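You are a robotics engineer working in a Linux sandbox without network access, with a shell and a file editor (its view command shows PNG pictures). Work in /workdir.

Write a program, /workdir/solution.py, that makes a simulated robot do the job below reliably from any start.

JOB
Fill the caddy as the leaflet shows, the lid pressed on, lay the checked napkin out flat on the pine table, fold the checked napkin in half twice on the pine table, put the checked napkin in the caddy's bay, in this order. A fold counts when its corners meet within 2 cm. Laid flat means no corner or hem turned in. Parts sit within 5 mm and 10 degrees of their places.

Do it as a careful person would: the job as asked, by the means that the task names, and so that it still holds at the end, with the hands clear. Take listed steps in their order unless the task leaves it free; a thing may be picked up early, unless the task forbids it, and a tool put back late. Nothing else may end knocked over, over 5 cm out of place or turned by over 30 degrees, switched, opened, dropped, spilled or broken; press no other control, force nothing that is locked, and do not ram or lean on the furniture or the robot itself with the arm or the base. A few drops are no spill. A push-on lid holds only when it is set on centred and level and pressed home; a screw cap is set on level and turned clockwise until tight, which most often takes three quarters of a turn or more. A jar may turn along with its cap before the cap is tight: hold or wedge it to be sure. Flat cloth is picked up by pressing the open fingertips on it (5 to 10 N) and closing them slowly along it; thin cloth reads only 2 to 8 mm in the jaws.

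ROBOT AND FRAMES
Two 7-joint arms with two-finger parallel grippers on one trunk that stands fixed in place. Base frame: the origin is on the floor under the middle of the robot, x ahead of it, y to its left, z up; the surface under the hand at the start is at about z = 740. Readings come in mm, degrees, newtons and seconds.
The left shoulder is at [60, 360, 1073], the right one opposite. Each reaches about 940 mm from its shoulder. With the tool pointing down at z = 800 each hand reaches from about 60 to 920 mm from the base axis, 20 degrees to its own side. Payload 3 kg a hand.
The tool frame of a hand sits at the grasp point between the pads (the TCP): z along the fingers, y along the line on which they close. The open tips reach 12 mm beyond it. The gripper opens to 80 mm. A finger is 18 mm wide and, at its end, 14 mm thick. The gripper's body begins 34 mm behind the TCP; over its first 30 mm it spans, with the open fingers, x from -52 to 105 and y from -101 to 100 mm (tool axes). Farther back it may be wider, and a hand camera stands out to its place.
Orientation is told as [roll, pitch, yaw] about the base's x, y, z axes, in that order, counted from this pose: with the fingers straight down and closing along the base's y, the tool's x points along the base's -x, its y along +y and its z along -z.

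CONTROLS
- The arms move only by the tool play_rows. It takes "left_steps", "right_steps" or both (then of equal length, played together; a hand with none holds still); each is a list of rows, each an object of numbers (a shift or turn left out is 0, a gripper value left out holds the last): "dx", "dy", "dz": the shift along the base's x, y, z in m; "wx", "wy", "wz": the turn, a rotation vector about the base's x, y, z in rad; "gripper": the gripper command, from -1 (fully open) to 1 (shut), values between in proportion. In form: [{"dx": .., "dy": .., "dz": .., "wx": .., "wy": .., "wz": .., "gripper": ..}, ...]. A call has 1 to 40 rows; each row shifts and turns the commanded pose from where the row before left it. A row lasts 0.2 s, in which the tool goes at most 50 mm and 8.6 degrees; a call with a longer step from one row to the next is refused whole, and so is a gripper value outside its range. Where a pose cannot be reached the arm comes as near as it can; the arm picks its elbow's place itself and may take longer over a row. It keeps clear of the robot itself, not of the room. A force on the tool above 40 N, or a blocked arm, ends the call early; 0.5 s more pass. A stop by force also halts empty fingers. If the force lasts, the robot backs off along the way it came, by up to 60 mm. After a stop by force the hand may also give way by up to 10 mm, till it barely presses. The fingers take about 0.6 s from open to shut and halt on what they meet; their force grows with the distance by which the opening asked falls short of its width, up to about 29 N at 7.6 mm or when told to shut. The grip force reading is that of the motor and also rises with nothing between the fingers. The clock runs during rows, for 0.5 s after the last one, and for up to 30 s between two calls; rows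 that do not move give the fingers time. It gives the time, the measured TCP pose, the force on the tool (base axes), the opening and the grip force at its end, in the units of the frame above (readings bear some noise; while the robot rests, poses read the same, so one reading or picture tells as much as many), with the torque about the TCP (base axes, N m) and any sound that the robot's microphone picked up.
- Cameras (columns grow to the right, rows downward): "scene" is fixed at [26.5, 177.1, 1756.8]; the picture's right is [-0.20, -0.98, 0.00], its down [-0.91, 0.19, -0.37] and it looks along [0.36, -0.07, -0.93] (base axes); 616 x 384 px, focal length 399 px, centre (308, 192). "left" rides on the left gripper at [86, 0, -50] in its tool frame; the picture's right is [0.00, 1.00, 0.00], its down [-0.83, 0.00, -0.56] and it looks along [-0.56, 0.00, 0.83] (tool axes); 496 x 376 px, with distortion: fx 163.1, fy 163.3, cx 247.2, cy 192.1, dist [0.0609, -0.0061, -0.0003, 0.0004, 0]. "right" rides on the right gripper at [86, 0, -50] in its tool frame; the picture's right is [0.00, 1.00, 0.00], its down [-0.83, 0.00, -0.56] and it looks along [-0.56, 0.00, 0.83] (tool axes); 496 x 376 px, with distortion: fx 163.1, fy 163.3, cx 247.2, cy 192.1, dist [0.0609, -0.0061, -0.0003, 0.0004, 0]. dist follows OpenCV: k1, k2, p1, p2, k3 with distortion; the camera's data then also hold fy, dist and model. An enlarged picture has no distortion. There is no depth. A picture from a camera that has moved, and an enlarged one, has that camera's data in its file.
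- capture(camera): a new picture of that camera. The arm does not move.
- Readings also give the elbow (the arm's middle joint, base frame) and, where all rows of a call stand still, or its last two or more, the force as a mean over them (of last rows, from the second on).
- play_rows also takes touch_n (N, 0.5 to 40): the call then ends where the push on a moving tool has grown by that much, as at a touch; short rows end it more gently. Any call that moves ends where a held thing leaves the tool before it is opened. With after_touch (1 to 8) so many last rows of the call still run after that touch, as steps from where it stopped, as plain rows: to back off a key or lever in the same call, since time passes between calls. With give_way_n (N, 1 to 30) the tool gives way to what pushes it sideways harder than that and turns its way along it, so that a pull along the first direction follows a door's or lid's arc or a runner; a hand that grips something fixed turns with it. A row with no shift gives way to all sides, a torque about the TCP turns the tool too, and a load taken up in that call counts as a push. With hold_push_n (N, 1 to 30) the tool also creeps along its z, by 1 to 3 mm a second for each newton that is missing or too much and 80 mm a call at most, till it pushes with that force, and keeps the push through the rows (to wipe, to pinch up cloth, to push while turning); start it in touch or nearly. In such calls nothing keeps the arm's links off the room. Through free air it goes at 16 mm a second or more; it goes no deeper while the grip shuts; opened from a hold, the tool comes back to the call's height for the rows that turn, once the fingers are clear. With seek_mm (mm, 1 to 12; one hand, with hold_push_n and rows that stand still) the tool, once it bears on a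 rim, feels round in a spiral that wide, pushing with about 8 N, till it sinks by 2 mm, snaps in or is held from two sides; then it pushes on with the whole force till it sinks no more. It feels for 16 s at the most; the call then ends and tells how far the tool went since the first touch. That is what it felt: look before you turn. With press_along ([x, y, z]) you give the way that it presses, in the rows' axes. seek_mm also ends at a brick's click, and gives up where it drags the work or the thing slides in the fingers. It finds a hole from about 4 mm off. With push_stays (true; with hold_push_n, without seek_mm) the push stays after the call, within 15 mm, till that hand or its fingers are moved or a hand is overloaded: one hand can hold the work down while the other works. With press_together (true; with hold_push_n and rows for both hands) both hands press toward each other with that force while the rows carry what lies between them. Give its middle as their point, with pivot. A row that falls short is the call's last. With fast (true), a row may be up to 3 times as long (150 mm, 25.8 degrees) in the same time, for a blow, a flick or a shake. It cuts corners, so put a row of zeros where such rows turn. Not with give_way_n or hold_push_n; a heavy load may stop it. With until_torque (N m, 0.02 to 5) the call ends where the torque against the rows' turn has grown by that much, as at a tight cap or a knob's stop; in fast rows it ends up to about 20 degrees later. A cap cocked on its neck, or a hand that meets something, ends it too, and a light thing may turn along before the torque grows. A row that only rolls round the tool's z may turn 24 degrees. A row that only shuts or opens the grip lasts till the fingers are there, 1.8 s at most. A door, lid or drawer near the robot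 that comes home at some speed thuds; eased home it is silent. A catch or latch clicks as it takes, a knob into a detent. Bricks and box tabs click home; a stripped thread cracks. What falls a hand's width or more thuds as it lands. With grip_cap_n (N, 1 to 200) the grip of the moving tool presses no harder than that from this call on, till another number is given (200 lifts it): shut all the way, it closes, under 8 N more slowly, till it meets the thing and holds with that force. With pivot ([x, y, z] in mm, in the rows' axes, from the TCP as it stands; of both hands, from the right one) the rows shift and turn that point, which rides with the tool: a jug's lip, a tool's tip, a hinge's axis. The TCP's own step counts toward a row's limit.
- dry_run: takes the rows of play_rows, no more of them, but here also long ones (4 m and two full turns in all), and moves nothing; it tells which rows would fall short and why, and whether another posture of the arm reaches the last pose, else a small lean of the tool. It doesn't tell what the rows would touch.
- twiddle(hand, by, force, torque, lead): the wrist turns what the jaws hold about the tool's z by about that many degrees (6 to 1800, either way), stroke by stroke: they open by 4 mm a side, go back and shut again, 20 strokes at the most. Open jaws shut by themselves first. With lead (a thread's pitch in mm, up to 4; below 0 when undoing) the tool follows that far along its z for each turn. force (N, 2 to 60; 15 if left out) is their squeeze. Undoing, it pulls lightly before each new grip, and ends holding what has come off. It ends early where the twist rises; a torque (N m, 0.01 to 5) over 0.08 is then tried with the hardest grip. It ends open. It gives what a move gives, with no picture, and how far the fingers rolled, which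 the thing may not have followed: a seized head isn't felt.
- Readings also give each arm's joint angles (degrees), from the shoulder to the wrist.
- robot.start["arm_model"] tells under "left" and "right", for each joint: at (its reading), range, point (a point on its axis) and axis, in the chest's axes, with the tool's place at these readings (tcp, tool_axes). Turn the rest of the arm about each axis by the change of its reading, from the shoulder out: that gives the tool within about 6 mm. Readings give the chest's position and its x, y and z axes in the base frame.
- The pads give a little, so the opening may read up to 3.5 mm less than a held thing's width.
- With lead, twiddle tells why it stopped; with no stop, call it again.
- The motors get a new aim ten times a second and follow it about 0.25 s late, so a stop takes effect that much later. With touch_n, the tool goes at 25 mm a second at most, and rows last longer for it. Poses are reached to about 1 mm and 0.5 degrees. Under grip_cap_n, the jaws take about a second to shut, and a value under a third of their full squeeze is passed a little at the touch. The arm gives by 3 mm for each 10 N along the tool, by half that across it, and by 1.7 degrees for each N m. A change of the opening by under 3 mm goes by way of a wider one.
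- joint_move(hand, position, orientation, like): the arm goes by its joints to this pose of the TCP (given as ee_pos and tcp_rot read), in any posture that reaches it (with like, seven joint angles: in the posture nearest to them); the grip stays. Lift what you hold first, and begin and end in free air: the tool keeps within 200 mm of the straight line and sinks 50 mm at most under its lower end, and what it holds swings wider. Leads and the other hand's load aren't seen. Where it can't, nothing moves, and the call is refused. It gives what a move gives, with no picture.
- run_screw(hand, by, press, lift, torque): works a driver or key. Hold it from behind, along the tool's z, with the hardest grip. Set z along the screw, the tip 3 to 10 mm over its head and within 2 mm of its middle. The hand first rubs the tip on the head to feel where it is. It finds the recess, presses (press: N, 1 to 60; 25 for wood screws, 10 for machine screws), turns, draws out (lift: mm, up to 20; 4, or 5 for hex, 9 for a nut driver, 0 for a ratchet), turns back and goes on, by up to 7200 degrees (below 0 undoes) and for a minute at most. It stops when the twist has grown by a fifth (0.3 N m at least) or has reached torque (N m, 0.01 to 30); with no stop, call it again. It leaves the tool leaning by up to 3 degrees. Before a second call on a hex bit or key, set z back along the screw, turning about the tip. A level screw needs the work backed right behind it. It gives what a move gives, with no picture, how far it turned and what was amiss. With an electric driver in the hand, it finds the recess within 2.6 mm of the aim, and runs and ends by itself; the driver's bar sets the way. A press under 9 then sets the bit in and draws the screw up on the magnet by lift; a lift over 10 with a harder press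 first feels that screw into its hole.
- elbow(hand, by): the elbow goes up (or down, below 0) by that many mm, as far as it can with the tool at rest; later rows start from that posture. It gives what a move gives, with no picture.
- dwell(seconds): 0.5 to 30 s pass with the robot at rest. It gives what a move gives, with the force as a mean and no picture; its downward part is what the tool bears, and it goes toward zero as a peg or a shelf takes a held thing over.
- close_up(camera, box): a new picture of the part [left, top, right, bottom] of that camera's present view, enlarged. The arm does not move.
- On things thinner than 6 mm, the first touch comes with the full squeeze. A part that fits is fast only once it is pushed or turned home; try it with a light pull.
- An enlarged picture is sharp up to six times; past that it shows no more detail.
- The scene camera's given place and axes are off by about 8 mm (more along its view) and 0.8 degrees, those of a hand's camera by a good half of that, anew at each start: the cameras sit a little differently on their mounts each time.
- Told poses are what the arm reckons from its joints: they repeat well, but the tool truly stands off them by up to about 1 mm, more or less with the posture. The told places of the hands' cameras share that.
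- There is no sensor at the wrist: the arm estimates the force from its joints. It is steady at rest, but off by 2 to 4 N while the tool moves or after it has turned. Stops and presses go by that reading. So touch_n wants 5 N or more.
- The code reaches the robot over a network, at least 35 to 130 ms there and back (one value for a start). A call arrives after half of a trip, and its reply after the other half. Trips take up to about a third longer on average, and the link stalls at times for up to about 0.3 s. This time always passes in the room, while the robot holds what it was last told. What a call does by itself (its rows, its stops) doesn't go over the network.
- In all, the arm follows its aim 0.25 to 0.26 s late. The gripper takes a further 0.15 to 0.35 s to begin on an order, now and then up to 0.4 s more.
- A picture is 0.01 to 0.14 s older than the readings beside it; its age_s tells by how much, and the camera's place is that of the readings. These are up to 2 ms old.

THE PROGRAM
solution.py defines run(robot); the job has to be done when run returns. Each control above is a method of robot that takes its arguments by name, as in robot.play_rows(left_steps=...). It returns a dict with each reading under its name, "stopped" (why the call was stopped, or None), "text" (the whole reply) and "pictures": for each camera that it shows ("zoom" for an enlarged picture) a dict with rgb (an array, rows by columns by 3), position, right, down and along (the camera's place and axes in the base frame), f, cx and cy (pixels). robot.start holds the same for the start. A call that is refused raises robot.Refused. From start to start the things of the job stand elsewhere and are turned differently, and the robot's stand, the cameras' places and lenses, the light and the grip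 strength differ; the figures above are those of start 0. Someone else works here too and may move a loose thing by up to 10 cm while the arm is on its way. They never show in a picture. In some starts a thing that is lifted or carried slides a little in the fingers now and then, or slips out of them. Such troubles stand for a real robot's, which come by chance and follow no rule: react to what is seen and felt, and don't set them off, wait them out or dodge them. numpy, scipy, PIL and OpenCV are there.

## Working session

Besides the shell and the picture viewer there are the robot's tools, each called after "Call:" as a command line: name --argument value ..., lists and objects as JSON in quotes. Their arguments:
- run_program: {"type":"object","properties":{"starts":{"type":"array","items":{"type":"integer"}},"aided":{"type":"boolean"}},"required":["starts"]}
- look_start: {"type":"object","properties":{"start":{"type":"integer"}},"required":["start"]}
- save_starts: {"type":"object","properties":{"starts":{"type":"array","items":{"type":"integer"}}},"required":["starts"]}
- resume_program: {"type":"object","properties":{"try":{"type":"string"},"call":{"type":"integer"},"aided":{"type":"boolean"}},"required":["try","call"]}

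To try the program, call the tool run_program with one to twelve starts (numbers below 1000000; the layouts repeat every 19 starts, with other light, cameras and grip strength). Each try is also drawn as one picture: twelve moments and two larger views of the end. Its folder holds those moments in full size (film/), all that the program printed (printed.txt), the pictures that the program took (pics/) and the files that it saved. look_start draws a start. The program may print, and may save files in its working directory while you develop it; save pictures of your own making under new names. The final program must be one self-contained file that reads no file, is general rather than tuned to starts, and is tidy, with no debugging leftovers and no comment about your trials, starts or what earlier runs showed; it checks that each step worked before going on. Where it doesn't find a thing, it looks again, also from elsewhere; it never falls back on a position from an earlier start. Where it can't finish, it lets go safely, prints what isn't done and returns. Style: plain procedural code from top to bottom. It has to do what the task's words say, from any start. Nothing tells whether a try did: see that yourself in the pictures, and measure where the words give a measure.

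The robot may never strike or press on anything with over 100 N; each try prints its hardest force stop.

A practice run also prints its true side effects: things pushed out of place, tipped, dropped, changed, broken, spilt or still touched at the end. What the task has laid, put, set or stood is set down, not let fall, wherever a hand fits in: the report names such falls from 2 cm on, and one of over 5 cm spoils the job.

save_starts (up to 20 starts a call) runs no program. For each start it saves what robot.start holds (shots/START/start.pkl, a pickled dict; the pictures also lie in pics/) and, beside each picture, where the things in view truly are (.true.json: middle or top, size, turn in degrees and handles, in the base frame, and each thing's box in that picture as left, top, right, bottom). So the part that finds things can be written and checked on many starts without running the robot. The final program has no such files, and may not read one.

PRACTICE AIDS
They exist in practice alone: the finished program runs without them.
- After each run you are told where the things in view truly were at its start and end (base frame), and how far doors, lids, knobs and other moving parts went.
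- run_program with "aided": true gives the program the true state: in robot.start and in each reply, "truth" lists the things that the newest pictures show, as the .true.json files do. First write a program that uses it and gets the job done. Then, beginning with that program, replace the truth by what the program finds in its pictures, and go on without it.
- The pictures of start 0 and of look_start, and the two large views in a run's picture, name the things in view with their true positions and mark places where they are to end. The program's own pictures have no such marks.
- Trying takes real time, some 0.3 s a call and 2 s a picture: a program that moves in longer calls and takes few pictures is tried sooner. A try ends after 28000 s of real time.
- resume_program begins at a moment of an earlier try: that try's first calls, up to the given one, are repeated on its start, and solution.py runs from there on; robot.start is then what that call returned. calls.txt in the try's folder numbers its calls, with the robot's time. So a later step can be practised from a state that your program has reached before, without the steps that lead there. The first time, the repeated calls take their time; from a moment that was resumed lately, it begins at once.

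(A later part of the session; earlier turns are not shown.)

```bash
cd /workdir; cat f/80_napkin.py
```

```text
# ---------------------------------------------------------------- handling cloth

PRESS_HEIGHT = TABLE + 10
LAYER = 3.0
SHEET, STRIP, PACKET = (NAPKIN, NAPKIN), (NAPKIN, NAPKIN / 2), (NAPKIN / 2, NAPKIN / 2)


def look_at_napkin(layers=1):
    """The map of the whole napkin, from above the place where it should be or else from places round it."""
    make_room_for('left')
    middle, partial = state['napkin'], None
    searches = [middle + way for way in ((0, 250), (150, 0), (0, -250))]
    for _ in range(5):
        travel('left', *viewpoint('left', at_height(middle + [30, 0], TABLE), 0, 375, 10), 80)
        cloth = napkin_map(wide_view('left'), middle, 300)
        if cloth and cloth['free'].all():
            radius = np.linalg.norm(cloth['outline'] - cloth['middle'], axis=1).max()
            view = close_view('left', at_height(cloth['middle'], TABLE), 0.9 * radius + 20)
            closer = napkin_map(view, cloth['middle'], int(radius) + 60, LAYER * (layers - 1))
            keep('look', views=[view], middle=cloth['middle']); cloth_log('look')  #D
            state['napkin'] = cloth['middle']
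            return closer if closer and closer['free'].all() else cloth
        log('not whole', cloth and cloth['middle'])  #D
        partial = cloth or partial
        if cloth is None and not searches:
            break
        middle = cloth['middle'] if cloth else searches.pop(0)
    if partial is None:
        raise GiveUp('the napkin was not found')
    state['napkin'] = partial['middle']
    return partial


def corner_closely(hand, corner):
    """The corner as the hand's camera sees it now in an enlarged picture; as before if it sees no cloth."""
    view = close_view(hand, at_height(corner['tip'] + 15 * toward(corner['inward']), TABLE), 55)
    cloth = napkin_map(view, corner['tip'], 90)
    if cloth is None:
        return corner
    fits = [fit_corner(cloth, corner['tip'], corner['inward'])]
    fits += [fit for fit in outline_corners(cloth) if np.linalg.norm(fit['tip'] - corner['tip']) < 20]
    return max(fits, key=lambda fit: fit['score'])


def lies_still(hand, cloth, point, radius, slack):
    """Whether the hand's camera sees the napkin's outline round this point where it was."""
    now = napkin_map(wide_view(hand), point, radius + 40)
    edge = [] if now is None else now['outline'][now['free'] & (np.linalg.norm(now['outline'] - point, axis=1) < radius)]
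    log('   still', hand, len(edge), len(edge) and np.percentile(off_outline(cloth, edge), [50, 70, 88]))  #D
    return len(edge) > 30 and np.percentile(off_outline(cloth, edge), 70 if radius < 100 else 88) < slack


def hover(grips, gap=80):
    """Bring the hands over their points; grips maps hands to (point, orientation).

    A point close to the shoulder is neared low and from farther out, so that the upper arm keeps leaning forward."""
    for hand, (point, turned) in grips.items():
        close = max(0, 420 - np.linalg.norm(point - SHOULDER[hand]))
        if not travel(hand, at_height(point + close * toward(bearing(hand, point)), TABLE + 80), turned, gap, clear=TABLE + 120):
            return False
        if close and not persist([{hand: (at_height(point, TABLE + 80 - min(close / 6, 15)),)}]):
            return False
    return True


def press_depth(hand):
    """How far below the touch the hand aims so as to press on cloth; less near the shoulder, where the arm is stiff."""
    return np.interp(np.linalg.norm(position(hand)[:2] - SHOULDER[hand]), (300, 480), (1.3, 2.4))


def press_on(grips, gap):
    """Set the fingertips down on the cloth; gives the heights at which the hands then aim, or None."""
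    if not persist([{hand: (at_height(point, TABLE + height), turned, gap) for hand, (point, turned) in grips.items()}
                    for height in (45, 24, 24, 24, 24)], step=20):
        return None
    aims = {hand: PRESS_HEIGHT + 3 - press_depth(hand) for hand in grips}
    go([{hand: (at_height(point, aims[hand]),) for hand, (point, _) in grips.items()}] + [dict.fromkeys(grips, ())] * 3, step=3)
    for _ in range(4):
        if state['reading']['stopped']:
            aims = {hand: position(hand)[2] for hand in grips}
        changes = {hand: position(hand)[2] - press_depth(hand) - aims[hand] for hand in grips}
        log('   press', *changes.values())  #D
        if all(-0.4 < change < 0.8 for change in changes.values()):
            break
        call('play_rows', **{hand + '_steps': [row(changes[hand] * UP)] + [row()] * 3 for hand in grips})
        aims = {hand: aims[hand] + changes[hand] for hand in grips}
    return aims if max(aims.values()) < PRESS_HEIGHT + 20 else None


def pinch(grips, gap, creep=None):
    """Press the open fingertips on the cloth, shut them slowly and lift a little; tells whether all hold cloth.

    A hand that is given a direction to creep in goes that way as it shuts, so that its leading finger stays put."""
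    aims = press_on(grips, gap)
    if aims is None:
        return False
    for hand in sorted(grips, reverse=True):
        aim = at_height(position(hand), aims[hand])
        for width in np.linspace(gap, 0, int(gap // 7) + 1)[1:]:
            for _ in range(3):
                target = at_height(grips[hand][0] + (creep[hand] * (gap - width) / 2 if creep else 0), aim[2])
                if not call('play_rows', **{hand + '_steps': [row(target - aim), row(gap=width)]})['stopped']:
                    aim = target
                    break
                call('play_rows', **{hand + '_steps': [row(-0.6 * press_depth(hand) * UP)]})
                aim = position(hand)
    go([{hand: (at_height(position(hand), max(PRESS_HEIGHT + 20, aims[hand] + 15)),) for hand in grips}], step=10)
    log('pinch', *[opening(hand) for hand in grips])  #D
    return holds_cloth(grips)


def holds_cloth(hands):
    return all(0.9 < opening(hand) < 16 for hand in hands)


def withdraw(hands):
    for _ in range(3):
        if go([{hand: (position(hand) + 20 * UP,) for hand in hands},
               {hand: (at_height(position(hand), max(position(hand)[2] + 20, TABLE + 110)),) for hand in hands}], step=20):
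            break


def release(hands, gap=24):
    set_gap(hands, gap)
    withdraw(hands)


def drag(start, end):
    """Press the shut fingertips of the left hand on the cloth and draw it along."""
    nearest = min(np.linalg.norm(point - SHOULDER['left']) for point in np.linspace(start, end, 5))
    turned = tool(bearing('left', start), np.clip((320 - nearest) / 4, 0, 20))
    tips = 12 * turned[:2, 2]
    if hover({'left': (start - tips, turned)}, 0) and press_on({'left': (start - tips, turned)}, 0):
        for _ in range(4):
            if move('left', at_height(end - tips, PRESS_HEIGHT), step=12) or position('left')[2] > PRESS_HEIGHT + 8:
                break
    withdraw(['left'])


def smooth(tip, inward, start, layers=1):
    """Stroke the shut fingertips of the left hand outward over a corner, just above the cloth, and press its tip down."""
    height, way = PRESS_HEIGHT + 3 + LAYER * layers, toward(inward)
    if hover({'left': (tip + start * way, tool(wrap(inward + 60, 180) - 60))}, 0):
        go([{'left': (at_height(tip + start * way, height + 1),)}, {'left': (at_height(tip + 8 * way, height),)}], step=12)
        move('left', at_height(position('left'), PRESS_HEIGHT + 1), step=3)
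    withdraw(['left'])


def take_corners(cloth, pair):
    """Pinch a corner across its tip with each hand, each after a last look; tells whether both are held."""
    grips = {}
    for hand, corner in pair.items():
        if not hover({hand: (corner['tip'], tool(corner['inward']))}) or not lies_still(hand, cloth, corner['tip'], 55, 24):
            return False
        seen = corner_closely(hand, corner) if corner['score'] > 0.6 else corner
        seen = seen if seen['score'] > 0.6 else corner
        grips[hand] = (seen['tip'] + 14 * toward(seen['inward']), tool(seen['inward']))
    return pinch(grips, 42)


def corner_by_hems(hand, tip, ways):
    """Where the hand's camera sees the two edges meet that leave a corner near this point in these directions."""
    view = close_view(hand, at_height(tip + 15 * ways.sum(0), TABLE), 75)
    cloth = napkin_map(view, tip, 110)
    keep('hems', views=[view], middle=tip, tip=tip, ways=ways); was = tip  #D
    for (way, other), reach in zip([ways, ways[::-1]] * 3, (45, 45, 25, 25, 12, 12)) if cloth else ():
        across, along = np.array([way, other]) @ (cloth['outline'][cloth['free']] - tip).T
        edge = across[(np.abs(across) < reach) & (np.abs(along - 32) < 20)]
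        if len(edge) > 20:
            tip = tip + np.median(edge) * way
    log('hems', hand, tip, ways @ (tip - was))  #D
    return tip


def edge_grips(edges, bite):
    """Grips with the outer finger on the table; edges maps hands to (point, inward direction, yaw).

    A hand at the end of its reach leans outward, about the line on which its fingers close."""
    grips = {}
    for hand, (point, inward, yaw) in edges.items():
        lean = np.clip((np.linalg.norm(point - SHOULDER[hand]) - 775) / 2.5, 0, 15)
        turned = turn(at_height(toward(heading(inward) + 90), 0), -2) @ tool(yaw, -lean)
        grips[hand] = (point + (bite / 2 - 6) * inward - 12 * turned[:2, 2], turned)
    return grips


def hover_at_edges(cloth, edges, bite, radius):
    """Bring the hands over the edges; tells whether the napkin still lies there."""
    return hover(edge_grips(edges, bite)) and all(lies_still(hand, cloth, edges[hand][0], radius, 14) for hand in edges)


def pinch_edges(edges, bite):
    return pinch(edge_grips(edges, bite), bite + 12, creep={hand: edges[hand][1] for hand in edges})


# ---------------------------------------------------------------- laying the napkin out

def work_corner():
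    """Where the napkin's near right corner is to lie: on the table, in reach and clear of the caddy."""
    y = max(state['caddy'][1] + 215, state['first caddy'][1] + 215, *(seat(name)[1] + 140 for name in PARTS))
    inner_reach = np.sqrt(max(0, 335 ** 2 - (y + NAPKIN - 10 - SHOULDER['left'][1]) ** 2))
    return np.array([max(state['near'] + 10, SHOULDER['left'][0] + inner_reach), y])


def near_left_end(cloth):
    return cloth['outline'][np.argmax(cloth['outline'] @ toward(135))]


def stand_in(cloth, tip, inward):
    """A point of the outline that is to be taken like a corner."""
    close = cloth['outline'][np.linalg.norm(cloth['outline'] - tip, axis=1) < 45]
    inside = unit(close.mean(0) - tip + 0.05 * (cloth['middle'] - tip))
    return {'tip': tip + 18 * inside - 14 * toward(inward), 'edge': tip, 'inward': inward, 'score': 0.0, 'dyed': (2, 2)}


def hem_end(cloth, corner, sense, corners):
    """The other end of the hem that leaves this corner, counterclockwise if sense is 1.

    Also gives how sure that end is, and how straight the hem."""
    points = np.roll(cloth['outline'], -np.argmin(off_points(cloth['outline'], corner['tip'])), 0)
    points = np.concatenate([points[:1], points[1:][::sense][7::8]])
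    walked = np.cumsum(np.linalg.norm(np.diff(points, axis=0, prepend=points[:1]), axis=1))
    chords, ends = off_points(points, corner['tip']), []
    for other in corners:
        at, way = np.argmin(off_points(points, other['tip'])), heading(other['tip'] - corner['tip'])
        first, second = (corner, other)[::sense]
        slants = wrap(corner['inward'] - way - 25 * sense), wrap(other['inward'] - way - 155 * sense)
        if abs(walked[at] - NAPKIN) < 45 and tuple(second['dyed']) == (first['dyed'][1], 1 - first['dyed'][0]) and np.abs(slants).max() < 60:
            ends.append((other, other['score'] - abs(walked[at] - NAPKIN) / 200, chords[at] / walked[at]))
    at = np.argmax((chords - 0.7 * np.maximum(0, walked - NAPKIN + 20)) * (np.abs(walked - NAPKIN + 40) < 55))
    straight = chords[at] / max(walked[at], 1)
    passed = any(off_points(points[4:max(4, at - 4)], other['tip']).min(initial=99) < 12 for other in corners if other['score'] > 0.7)
    ends.append((stand_in(cloth, points[at], heading(corner['tip'] - points[at]) - 30 * sense),
                 0.3 * straight * (1 + straight ** 8) * (1 - 0.8 * passed), straight))
    return max(ends, key=lambda end: end[1])


def hem_pairs(cloth, corners):
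    """Ways to take a hem by its ends: (merit, whether the napkin is turned over by it, the ends by hand)."""
    pairs = []
    for corner in corners + [stand_in(cloth, near_left_end(cloth), -50)]:
        for sense in (1, -1):
            other, sure, straight = hem_end(cloth, corner, sense, corners)
            first, second = (corner, other)[::sense]
            way = heading(second['tip'] - first['tip'])
            far = -15 < way < 135
            if straight > 0.9 if far else -150 < way < -30:
                pair = dict(zip(HANDS, (second, first) if far else (first, second)))
                beyond = sum(max(0, np.linalg.norm(pair[hand]['tip'] - SHOULDER[hand]) - 820) for hand in HANDS)
                pairs.append((max(corner['score'], 0.45) ** 2 * sure * (1 + 0.5 * far) / (1 + beyond / 60), far, pair))
    return sorted(pairs, key=lambda pair: -pair[0])


def bring_in_reach(pair, far):
    """Drag one of the corners to where both hands can take them side by side; tells whether that was needed."""
    work, tips = work_corner(), {hand: pair[hand]['tip'] + 12 * toward(pair[hand]['inward']) for hand in HANDS}
    bodies = {hand: at_height(tips[hand], PRESS_HEIGHT + 4) + np.concatenate(hand_points(42)) @ tool(pair[hand]['inward']).T for hand in HANDS}
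    crowded = np.linalg.norm(bodies['left'][:, None] - bodies['right'], axis=-1).min() < 45 or (tips['left'] - tips['right'])[1] < 130
    for hand, other in (('right', 'left'), ('left', 'right')):
        if (crowded and hand == 'left' and not far or not 297 < np.linalg.norm(tips[hand] - SHOULDER[hand]) < (815 if far else 788)
                or tips[hand][0] < state['near'] - 30 or clearance(bodies[hand]) < 2):
            spots = floor_grid((state['near'], work[1] - 20), work + (340, 480), 10.0).reshape(-1, 2)
            costs = off_points(spots, tips[hand]) + 9 * np.maximum(0, np.abs(off_points(spots, SHOULDER[hand]) - 545) - 220)
            if hand == 'left':
                costs += 5 * np.maximum(0, 280 - off_points(spots, tips[other])) + 5 * np.maximum(0, 220 - (spots - tips[other])[:, 1])
            inside = 12 * toward(pair[hand]['inward'])
            log('drag', hand, tips[hand], spots[np.argmin(costs)])  #D
            drag(tips[hand] + inside, spots[np.argmin(costs)] + inside)
            return True
    return False


def take_far_hem(cloth, pair):
    ends = {hand: pair[hand].get('edge', pair[hand]['tip']) for hand in HANDS}
    along = unit(ends['left'] - ends['right'])
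    inward = toward(heading(along) + 90)
    edges = {hand: (ends[hand] - 14 * SIDE[hand] * along, inward, heading(along) - 90 - 90 * SIDE[hand]) for hand in HANDS}
    return hover_at_edges(cloth, edges, 22, 50) and pinch_edges(edges, 22)


def spread(far):
    """Lift the napkin by the held ends of a hem, draw that straight, and lay the napkin down from far to near."""
    work = work_corner()

    def both(x, z, half, tilt=0):
        return {hand: (np.array([work[0] + x, work[1] + NAPKIN / 2 + SIDE[hand] * half, z]),
                       turn((0, 1, 0), -tilt) @ tool(-SIDE[hand] * (90 if far else 45))) for hand in HANDS}

    half = min(135, np.linalg.norm(position('left') - position('right')) / 2)
    go([{hand: (position(hand) + 60 * UP,) for hand in HANDS}, both(230, 1095, half, 25)], step=30)
    if holds_cloth(HANDS):
        call('play_rows', **{hand + '_steps': [row([0, 3 * SIDE[hand], 0])] * int((160 - half) / 3) for hand in HANDS}, touch_n=6)
        half = (position('left')[1] - position('right')[1]) / 2 - 1.5
    log('half', half, holds_cloth(HANDS))  #D
    landing = [both(335, 1075, half, 30), both(200, 905, half, 25), both(80, 790, half),
               both(26, TABLE + 24, half, -15) if far else both(10, TABLE + 16, half)]
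    if not go(landing, step=25):
        go(landing[-1:], step=25)
    set_gap(HANDS, 20 if far else 24)
    if far:
        go([both(-15, TABLE + 23, half, -15)], step=12)
    withdraw(HANDS)
    state['napkin'] = work + NAPKIN / 2


def hang_out(point):
    """Pinch the top layer here, lift it till the napkin hangs free, and trail it out over the table."""
    work, grips = work_corner(), {'left': (point, tool(bearing('left', point)))}
    if hover(grips) and pinch(grips, 42):
        go([{'left': (at_height(point, TABLE + 200),)}, {'left': (at_height(work + (230, 110), TABLE + 440), tool(-40))},
            {'left': (at_height(work + (260, 50), TABLE + 400),)}, {'left': (at_height(work + (130, 260), TABLE + 110),)},
            {'left': (at_height(work + (40, 390), TABLE + 18),)}], step=30)
        state['napkin'] = work + (150, 220)
    release(grips)


def has_shape(cloth, sides, slack, evenness=0.4):
    """Whether the napkin is a rectangle with these sides, the near one and the left one, and has a smooth top layer."""
    square = four_sides(cloth)
    log('QUAD', square.round(), side_lengths(square).round(), off_outline(cloth, square).round(), unevenness(cloth, square), cloth['share'], 'weave', weave_evenness(cloth, square) if side_lengths(square).max() < 500 else 0)  #D
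    return (np.abs(side_lengths(square) - np.tile(sides, 2)).max() < slack and unevenness(cloth, square) < 0.7 * slack
            and abs(np.linalg.norm(square[0] - square[2]) - np.linalg.norm(square[1] - square[3])) < 2 * slack
            and weave_evenness(cloth, square) > evenness)


def true_corners(cloth):
    corners = [corner_closely('left', corner) for corner in outline_corners(cloth)[:5] if corner['score'] > 0.3]
    log('corners', *['%d,%d>%d:%d/%d%d' % (*c['tip'], c['inward'], 100 * c['score'], *c['dyed']) for c in corners])  #D
    return [corner for corner in corners if corner['score'] > 0.55]


def lay_flat():
    """Spread the napkin and smooth its corners until it is seen to lie flat at the work place; gives its map."""
    spreads, smoothed, chance = 0, False, np.random.default_rng(1)
    for _ in range(16):
        cloth = look_at_napkin()
        square, corners = four_sides(cloth), true_corners(cloth)
        if cloth['share'] > 0.9 and np.linalg.norm(square[:2] - work_corner() - [[0, 0], [0, NAPKIN]], axis=1).max() < 45:
            scores = [max((corner['score'] for corner in corners if np.linalg.norm(corner['tip'] - tip) < 12), default=0) for tip in square]
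            log('scores', np.array(scores))  #D
            if has_shape(cloth, SHEET, 14, 0.15) and min(scores) > (0.55 if smoothed else 0.84):
                return cloth
            if not smoothed and np.abs(side_lengths(square) - NAPKIN).max() < 16:
                for tip, score, missing in zip(square, scores, off_outline(cloth, square)):
                    if score <= 0.84:
                        smooth(tip, heading(cloth['middle'] - tip), 40 + 2 * missing)
                smoothed = True
                continue
        pairs = hem_pairs(cloth, corners)
        log('pairs', *['%d%s:%d,%d-%d,%d' % (100 * m, 'nf'[int(f)], *p['left']['tip'], *p['right']['tip']) for m, f, p in pairs[:4]])  #D
        if spreads > 1:
            refind_caddy('left')
        if not pairs or spreads > 2 and cloth['share'] < 0.8:
            hang_out(0.8 * near_left_end(cloth) + 0.2 * cloth['middle'])
            spreads = 0
            continue
        _, far, pair = max(pairs, key=lambda pair: pair[0] * chance.uniform(1, max(1, spreads)))
        if bring_in_reach(pair, far):
            continue
        if take_far_hem(cloth, pair) if far else take_corners(cloth, pair):
            spread(far)
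            spreads, smoothed = spreads + 1, False
        else:
            release(HANDS)
    raise GiveUp('the napkin does not lie flat')


# ---------------------------------------------------------------- folding and stowing

def lean_in_reach(hand, point, along, most):
    """How far the wrist can lean over this point in this direction; below 0 where it has to stay behind."""
    return next((lean for lean in range(most, -22, -1)
                 if np.linalg.norm(point + 210 * np.sin(np.radians(lean)) * along - SHOULDER[hand]) < 788), -22)


def fold(cloth, layers):
    """Carry the near corners, so many layers thick, over onto the far ones; tells whether they were taken.

    The napkin is first drawn nearer, for reach. The fingers trail as they land, let go early and stroke the hem flat."""
    square = four_sides(cloth)
    near, far = {'left': square[1], 'right': square[0]}, {'left': square[2], 'right': square[3]}
    along = unit(sum(far.values()) - sum(near.values()))
    leftward, drawn = toward(heading(along) + 90), 70 * along
    bite, insets = (22, {'left': -11, 'right': 11}) if layers == 1 else (34, {'left': -18, 'right': 13})

    def edges():
        return {hand: (near[hand] + insets[hand] * leftward, along, heading(along) - 90 * SIDE[hand]) for hand in HANDS}

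    def leg(share, height, most_lean=20, beyond=0):
        poses = {}
        for hand in HANDS:
            tips = starts[hand] + share * (ends[hand] - starts[hand]) + beyond * along
            lean = lean_in_reach(hand, tips, along, most_lean)
            turned = turn(at_height(leftward, 0), lean) @ tool(heading(along) - 90 * SIDE[hand])
            poses[hand] = (at_height(tips - 12 * turned[:2, 2], TABLE + height), turned)
        return poses

    taken = hover_at_edges(cloth, edges(), bite, 50)
    if taken:
        near = {hand: corner_by_hems(hand, near[hand], np.array([along, -SIDE[hand] * leftward])) for hand in HANDS}
    if not taken or not pinch_edges(edges(), bite):
        release(HANDS)
        return False
    starts = {hand: near[hand] + insets[hand] * leftward + bite * along - drawn for hand in HANDS}
    ends = {hand: starts[hand] + (NAPKIN - 2 * bite) * along for hand in HANDS}
    persist([leg(0, 28)], step=12)
    peek('drawn')  #D
    persist([leg(0.1, 64), leg(0.4, 122), leg(0.65, 115), leg(0.87, 78)], step=20)
    far = {hand: corner_by_hems(hand, far[hand] - 0.9 * drawn, np.array([-along, -SIDE[hand] * leftward])) for hand in HANDS}
    cloth_log('aimed')  #D
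    aside = np.mean([(far[hand] - near[hand]) @ leftward for hand in HANDS[layers - 1:]])
    ends = {hand: starts[hand] + ((far[hand] - starts[hand]) @ along - bite) * along + aside * leftward for hand in HANDS}
    persist([leg(1, 38)], step=15)
    peek('landed')  #D
    set_gap(HANDS, 24)
    go([leg(1, 28, 8, 25), leg(1, 22 + layers, -8, bite + 30)], step=12)
    withdraw(HANDS)
    state['napkin'] = sum(far.values()) / 2 - NAPKIN / 4 * along
    return True


def slide_to(cloth, layers, facing, place, goal):
    """Slide the folded napkin under the left hand's open fingertips till its middle is at the place, and the side
    that faces about this way now faces the goal. It is turned first, well clear of the caddy. Gives its map."""
    for _ in range(4):
        square = four_sides(cloth)
        middle = square.mean(0)
        facing += wrap(heading(square[1] + square[2] - square[0] - square[3]) - facing, 90)
        if abs(goal - facing) < 7 and np.linalg.norm(middle - place) < 14:
            break
        grips = {'left': (middle, tool(facing - 90))}
        if hover(grips) and lies_still('left', cloth, middle, 200, 14) and press_on(grips, 80):
            turning = (max(state['near'] + 180, place[0] - 35), max(middle[1], place[1]))
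            legs = [{'left': (at_height(point, position('left')[2]), tool(goal - 90))} for point in (turning, place)]
            go(legs if abs(goal - facing) > 20 else legs[1:], step=8, spin=3)
            facing, state['napkin'] = heading(orientation('left')[:, 1]), position('left')[:2]
        withdraw(grips)
        cloth = look_at_napkin(layers)
    return cloth


def strip_place():
    """Where the middle of the once folded napkin is to lie, with its ends as the near and the far one."""
    y = work_corner()[1]
    inner_reach = np.sqrt(max(0, 303 ** 2 - (y + NAPKIN / 2 - 15 - SHOULDER['left'][1]) ** 2))
    return np.array([max(state['near'] + 10, SHOULDER['left'][0] + inner_reach - 10), y]) + (NAPKIN / 2, NAPKIN / 4)


def fold_twice(cloth):
    """Fold the flat napkin twice, looking at it after each step; gives its map, or None if a fold is not true."""
    for layers, before, after in ((1, SHEET, STRIP), (2, STRIP[::-1], PACKET)):
        for attempt in range(3):
            if layers == 2:
                cloth = slide_to(cloth, layers, 0 if attempt else 90, strip_place(), 0)
            if not has_shape(cloth, before, 17):
                return None
            if fold(cloth, layers):
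                break
            cloth = look_at_napkin(layers)
        else:
            return None
        cloth = look_at_napkin(2 * layers)
        log('FOLDED', layers)  #D
        if not has_shape(cloth, after, 17):
            return None
    return cloth


def stow(cloth):
    """Take the folded napkin by its back and draw it over the wall into the bay; tells whether it was taken."""
    square = four_sides(cloth)
    start = (square[0] + square[3]) / 2
    along = unit((square[1] + square[2]) / 2 - start)
    bay, way = from_frame(BAY, state['caddy']), toward(90 + wrap(state['caddy'][2], 90))
    level = tool(heading(way) - 90)
    leaning = turn(at_height(toward(heading(way) - 90), 0), -12) @ level
    edges = {'left': (start, along, heading(along) - 90)}
    taken = hover_at_edges(cloth, edges, 32, 120) and pinch_edges(edges, 32)
    if taken:
        go([{'left': (at_height(start - 10 * along, TABLE + 50),)}, {'left': (at_height(bay + 150 * way, TABLE + 62), level)},
            {'left': (at_height(bay + 60 * way, TABLE + 62), leaning)}, {'left': (at_height(bay - 25 * way, TABLE + 45),)},
            {'left': (at_height(bay - 56 * way, TABLE + 29),)}], step=15)
    release(['left'])
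    return taken


def look_in_bay():
    """The map of the cloth that lies in the bay and just round it, or None."""
    bay = at_height(from_frame(BAY, state['caddy']), WELL_FLOOR)
    travel('left', *viewpoint('left', bay, 0, 300, 5), 80)
    view = close_view('left', bay, 140)
    keep('bay', views=[view], middle=bay); cloth_log('bay')  #D
    return napkin_map(view, bay, 170, 6 + 3 * LAYER, in_bay=True)


def lies_in_bay():
    """Whether the napkin is seen folded and within the bay's walls."""
    cloth = look_in_bay()
    if cloth: log('in bay', np.abs(to_frame(cloth['outline'], state['caddy']) - BAY).max(), to_frame(cloth['middle'], state['caddy']) - BAY)  #D
    return cloth is not None and np.abs(to_frame(cloth['outline'], state['caddy']) - BAY).max() < 107 and has_shape(cloth, PACKET, 22, 0.1)


def unfold():
    """Lift the badly folded napkin by a far corner of its top layer, from the bay or the table, so that it falls open."""
    refind_caddy('left')
    cloth = look_in_bay()
    if cloth is None or cloth['share'] < 0.1:
        cloth = look_at_napkin()
    far = [corner for corner in outline_corners(cloth) if corner['tip'][0] > cloth['middle'][0]]
    hang_out(cloth['middle'] + (0.6 * (far[0]['tip'] - cloth['middle']) if far else 0))


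def put_in_bay(cloth):
    """Lay the folded napkin in the bay; tells whether it is seen to lie there."""
    for attempt in range(4):
        refind_caddy('left')
        place = np.array([from_frame(BAY, state['caddy'])[0], work_corner()[1] + 95])
        cloth = slide_to(cloth, 4, 90 if attempt else 0, place, 90)
        if not has_shape(cloth, PACKET, 17):
            break
        if stow(cloth):
            return lies_in_bay()
        cloth = look_at_napkin(4)
    return False
```

```bash
cd /workdir; cat f/10_base.py f/05_debug.py f/20_motion.py f/85_begin.py f/90_main.py
```

```text
"""Fill the supper caddy, then spread the checked napkin, fold it twice and lay it in the caddy's bay."""
import cv2
import numpy as np
from scipy.optimize import least_squares
from scipy.spatial.transform import Rotation

# Lengths are in mm and angles in degrees, in the base frame.
TABLE = 740.0
UP = np.array([0.0, 0.0, 1.0])
FINGERS_DOWN = np.diag([-1.0, 1.0, -1.0])
CAMERA_ON_TOOL = np.array([86.0, 0.0, -50.0])
SHOULDER = {'left': np.array([60.0, 360.0]), 'right': np.array([60.0, -360.0])}
HANDS = ('left', 'right')
SIDE = {'left': 1, 'right': -1}

# What the program has learnt so far: the last reading, the cameras' mounts, the caddy's place and so on.
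state = {}


# ---------------------------------------------------------------- geometry

def unit(v):
    return np.asarray(v, float) / np.linalg.norm(v)


def heading(v):
    return float(np.degrees(np.arctan2(v[1], v[0])))


def toward(angle):
    return np.array([np.cos(np.radians(angle)), np.sin(np.radians(angle))])


def wrap(angle, period=360.0):
    return (angle + period / 2) % period - period / 2


def off_points(points, point):
    return np.linalg.norm(points - point, axis=-1)


def at_height(points, z):
    points = np.asarray(points, float)[..., :2]
    return np.concatenate([points, np.broadcast_to(z, points.shape[:-1])[..., None]], -1)


def turn(axis, angle):
    return Rotation.from_rotvec(unit(axis) * np.radians(angle)).as_matrix()


def tool(yaw=0.0, pitch=0.0, roll=0.0):
    return Rotation.from_euler('xyz', [roll, pitch, yaw], degrees=True).as_matrix() @ FINGERS_DOWN


import time  #D
def log(*a):  #D
    with open('log.txt', 'a') as f: print('%6.1f' % state['reading']['t'], *[str(np.round(np.array(x, float), 2).tolist()).replace(' ', '') if isinstance(x, (np.ndarray, float, np.floating)) else x for x in a], file=f)  #D
def note(control, reply):  #D
    state['n'] = state.get('n', 0) + 1  #D
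    if 'truth' in reply: state.setdefault('truth', {}).update({t['name']: t for t in reply['truth']})  #D
    if control == 'dry_run':  #D
        if any('fall short' in k for k in reply): log('   dry', reply['text'][:200].replace('\n', ' '))  #D
    elif 'left_ee_pos' in reply and control != 'close_up':  #D
        extra = {k: v for k, v in reply.items() if not k.startswith(('left_', 'right_', 'chest')) and 'joints allow' not in k and k not in ('t', 'text', 'pictures', 'truth', 'stopped')}  #D
        s = ' '.join('%s%s%s F%s g%s' % (h[0].upper(), reply[h + '_ee_pos'], reply[h + '_tcp_rot'], reply[h + '_contact_force'], '%s j%d,%d,%d' % (reply[h + '_finger_gap'], *reply[h + '_joint angles'][:3])) for h in ('left', 'right') if np.abs(np.subtract(state.get('was' + h, 0), reply[h + '_ee_pos'] + [reply[h + '_finger_gap']])).max() > 0.9)  #D
        for h in ('left', 'right'): state['was' + h] = reply[h + '_ee_pos'] + [reply[h + '_finger_gap']]  #D
        log('   #%d' % state['n'], s.replace(', ', ','), (reply['stopped'] or '').split(';')[0].replace('stopped in ', '').replace('the force on the tool', 'force')[:90], extra or '', *[l for l in reply['text'].split('\n') if l.startswith('heard')])  #D
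def keep(tag, **data):  #D
    import pickle; state['kept'] = state.get('kept', 0) + 1  #D
    def slim(x): return {k: slim(v) for k, v in x.items() if k != 'colour'} if isinstance(x, dict) else [slim(v) for v in x] if isinstance(x, list) else x  #D
    pickle.dump(slim(dict(data, state={k: v for k, v in state.items() if k not in ('robot', 'reading')})), open('k%02d_%s.pkl' % (state['kept'], tag), 'wb'))  #D
def cloth_log(tag):  #D
    n = state.get('truth', {}).get('checked napkin', {})  #D
    log('TRUE', tag, str(np.array(n.get('own_corners', [])).astype(int).tolist()).replace(', ', ','), n.get('lies_open'), n.get('top_z'))  #D
def peek(tag):  #D
    call('close_up', camera='left', box=[60, 60, 436, 345]); cloth_log(tag); log(opening('left'), opening('right'))  #D
# ---------------------------------------------------------------- moving

class GiveUp(Exception):
    """A step of the job cannot be finished."""


def call(control, **arguments):
    reply = getattr(state['robot'], control)(**arguments)
    if 'left_ee_pos' in reply:
        state['reading'] = reply
    note(control, reply)  #D
    return reply


def try_call(control, **arguments):
    """Like call, but gives None if the robot refuses."""
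    try:
        return call(control, **arguments)
    except state['robot'].Refused:
        log('   refused', control, __import__('sys').exc_info()[1])  #D
        return None


def position(hand):
    return np.array(state['reading'][hand + '_ee_pos'], float)


def orientation(hand):
    return tool(*state['reading'][hand + '_tcp_rot'][::-1])


def opening(hand):
    return state['reading'][hand + '_finger_gap']


def bearing(hand, point):
    """The direction from the hand's shoulder to a point: the yaw at which its wrist is at ease there."""
    return heading(np.asarray(point)[:2] - SHOULDER[hand])


def row(shift=(0, 0, 0), spin=(0, 0, 0), gap=None):
    values = dict(zip(('dx', 'dy', 'dz', 'wx', 'wy', 'wz'), map(float, [*np.divide(shift, 1000), *spin])))
    return values if gap is None else dict(values, gripper=float(np.clip(1 - gap / 40, -1, 1)))


def rows_through(legs, step, spin):
    """Rows for each hand. A leg maps hands to (place, orientation, gap); what is left out or None stays."""
    hands = sorted({hand for leg in legs for hand in leg})
    poses = {hand: (position(hand), orientation(hand)) for hand in hands}
    rows = {hand: [] for hand in hands}
    for leg in legs:
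        changes = {}
        for hand in hands:
            place, turned, gap = (*leg.get(hand, ()), None, None, None)[:3]
            place = poses[hand][0] if place is None else np.asarray(place, float)
            turned = poses[hand][1] if turned is None else turned
            changes[hand] = (place - poses[hand][0], Rotation.from_matrix(turned @ poses[hand][1].T).as_rotvec(), gap)
            poses[hand] = (place, turned)
        count = max(max(np.linalg.norm(shift) / step, np.degrees(np.linalg.norm(twist)) / spin)
                    for shift, twist, _ in changes.values())
        count = max(1, int(np.ceil(count)))
        for hand, (shift, twist, gap) in changes.items():
            rows[hand] += [row(shift / count, twist / count, gap)] * count
    return rows, poses


def go(legs, step=45.0, spin=8.4, **options):
    """Move through the legs; tells whether the hands arrived."""
    rows, poses = rows_through(legs, step, spin)
    for first in range(0, max(map(len, rows.values())), 40):
        if call('play_rows', **{hand + '_steps': rows[hand][first:first + 40] for hand in rows}, **options)['stopped']:
            return False
    return all(np.linalg.norm(position(hand) - place) < 8 and np.trace(turned @ orientation(hand).T) > 2.99
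               for hand, (place, turned) in poses.items())


def move(hand, place=None, turned=None, gap=None, **options):
    return go([{hand: (place, turned, gap)}], **options)


def in_reach(legs):
    """Whether a dry run gets through these legs."""
    rows, _ = rows_through(legs, 400.0, 60.0)
    reply = try_call('dry_run', **{hand + '_steps': steps for hand, steps in rows.items()})
    return reply is not None and not any('fall short' in key for key in reply)


def wrist_roll(hand, point, turned):
    """How far the wrist is rolled from the middle of its range."""
    return wrap(heading(turned[:, 1]) - 90 - bearing(hand, point) + 45 * SIDE[hand])


def reach_strain(hand, place, turned):
    """How far the wrist would be from where the arm holds it with ease; 0 well within reach."""
    wrist = place - 210 * turned[:, 2]
    stretch = np.linalg.norm(wrist - at_height(SHOULDER[hand], 1073.0))
    other = np.linalg.norm(wrist[:2] - SHOULDER[hand] * [1, -1])
    return max(0, 330 - stretch, stretch - 770, 250 - other) + 3 * max(0, abs(wrist_roll(hand, wrist, turned)) - 135)


def way_to(hand, place, turned, gap=None, clear=TABLE + 110):
    """Legs to a pose: up to a clear height, across with the wrist turning the way that it can, and down."""
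    here, now = position(hand), orientation(hand)
    legs = [{hand: (at_height(here, clear),)}] if here[2] < clear - 5 else []
    start, end = at_height(here, max(here[2], clear)), at_height(place, max(place[2], clear))
    yaws = [wrist_roll(hand, point, axes) + bearing(hand, point) - 45 * SIDE[hand] for point, axes in ((here, now), (place, turned))]
    if abs(yaws[1] - yaws[0]) > 120:
        legs.append({hand: ((start + end) / 2, tool(np.mean(yaws)))})
    legs.append({hand: (end, turned, gap)})
    return legs + ([{hand: (place,)}] if end[2] > place[2] else [])


def set_gap(hands, gap):
    call('play_rows', **{hand + '_steps': [row(gap=gap), row()] for hand in hands})


def raise_elbow(hand):
    """Bring the elbow back up if it has drifted to one side."""
    wrist = position(hand) - 210 * orientation(hand)[:, 2]
    if abs((state['reading'][hand + '_elbow'][:2] - SHOULDER[hand]) @ toward(bearing(hand, wrist) + 90)) > 90:
        log('   elbow', hand, np.array(state['reading'][hand + '_joint angles']).round(), state['reading'][hand + '_elbow'])  #D
        try_call('elbow', hand=hand, by=400)


def travel(hand, place, turned, gap=None, clear=TABLE + 110):
    """Bring the hand to a pose in free air, by its joints where the straight way fails; tells whether it is there."""
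    if not go(way_to(hand, place, turned, gap, clear)):
        move(hand, at_height(position(hand), max(position(hand)[2], clear + 100)))
        easy = [-SIDE[hand] * bearing(hand, place), 10, 0, 115, 0, 55, SIDE[hand] * wrist_roll(hand, place, turned) - 45]
        log('   joint move', hand, place)  #D
        if not (try_call('joint_move', hand=hand, position=list(at_height(place, max(place[2], clear + 100))), like=easy,
                        orientation=list(Rotation.from_matrix(turned @ FINGERS_DOWN).as_euler('xyz', degrees=True)))
                and move(hand, place, turned, gap)):
            return False
    raise_elbow(hand)
    return True


def persist(legs, **options):
    """Like go, but goes on to the last leg where the arm has fallen short of it without meeting anything."""
    arrived = go(legs, **options)
    for _ in range(3):
        if not arrived and not state['reading']['stopped']:
            arrived = go(legs[-1:], **options)
    return arrived


def park(hand):
    place = np.array([400.0, 540.0 * SIDE[hand], 1050.0])
    if np.linalg.norm(position(hand) - place) > 20:
        travel(hand, place, tool(10 * SIDE[hand]), 80, clear=TABLE + 160)


def make_room_for(hand):
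    park('left' if hand == 'right' else 'right')


def begin(robot):
    lenses = {hand: robot.start['pictures'][hand] for hand in HANDS}
    state.update(robot=robot, reading=robot.start, placed=[], loose={}, wood={}, mount={hand: np.zeros(6) for hand in HANDS},
                 lens={hand: (lens['f'], np.array([lens['cx'], lens['cy']])) for hand, lens in lenses.items()})


def let_go_safely(hand):
    """Lower whatever the hand still holds until it touches, and open the hand."""
    if opening(hand) > 0.9 and state['reading'][hand + '_finger_force'] > 10:
        move(hand, at_height(position(hand), PRESS_HEIGHT + 8), touch_n=7)
        release([hand], min(80, opening(hand) + 20))


def run(robot):
    begin(robot)
    try:
        calibrate('right')
        calibrate('left')
        state['first caddy'] = state['caddy']
        fill_caddy()
        log('FILLED', state['near'], work_corner())  #D
        state['napkin'] = work_corner() + 150
        state['near'] = min(state['near'], look_at_napkin()['outline'][:, 0].min())
        for attempt in range(4):
            if attempt == 2: raise GiveUp('dev limit')  #D
            if attempt:
                unfold()
            cloth = lay_flat()
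            log('FLAT')  #D
            cloth = fold_twice(cloth)
            if cloth and put_in_bay(cloth):
                break
        else:
            raise GiveUp('the napkin is not folded and in the bay')
        log('DONE')  #D
    except (GiveUp, robot.Refused) as reason:
        print('Not done:', reason)
        log('GIVEUP', reason)  #D
        for hand in HANDS:
            let_go_safely(hand)
    for hand in HANDS:
        park(hand)
```

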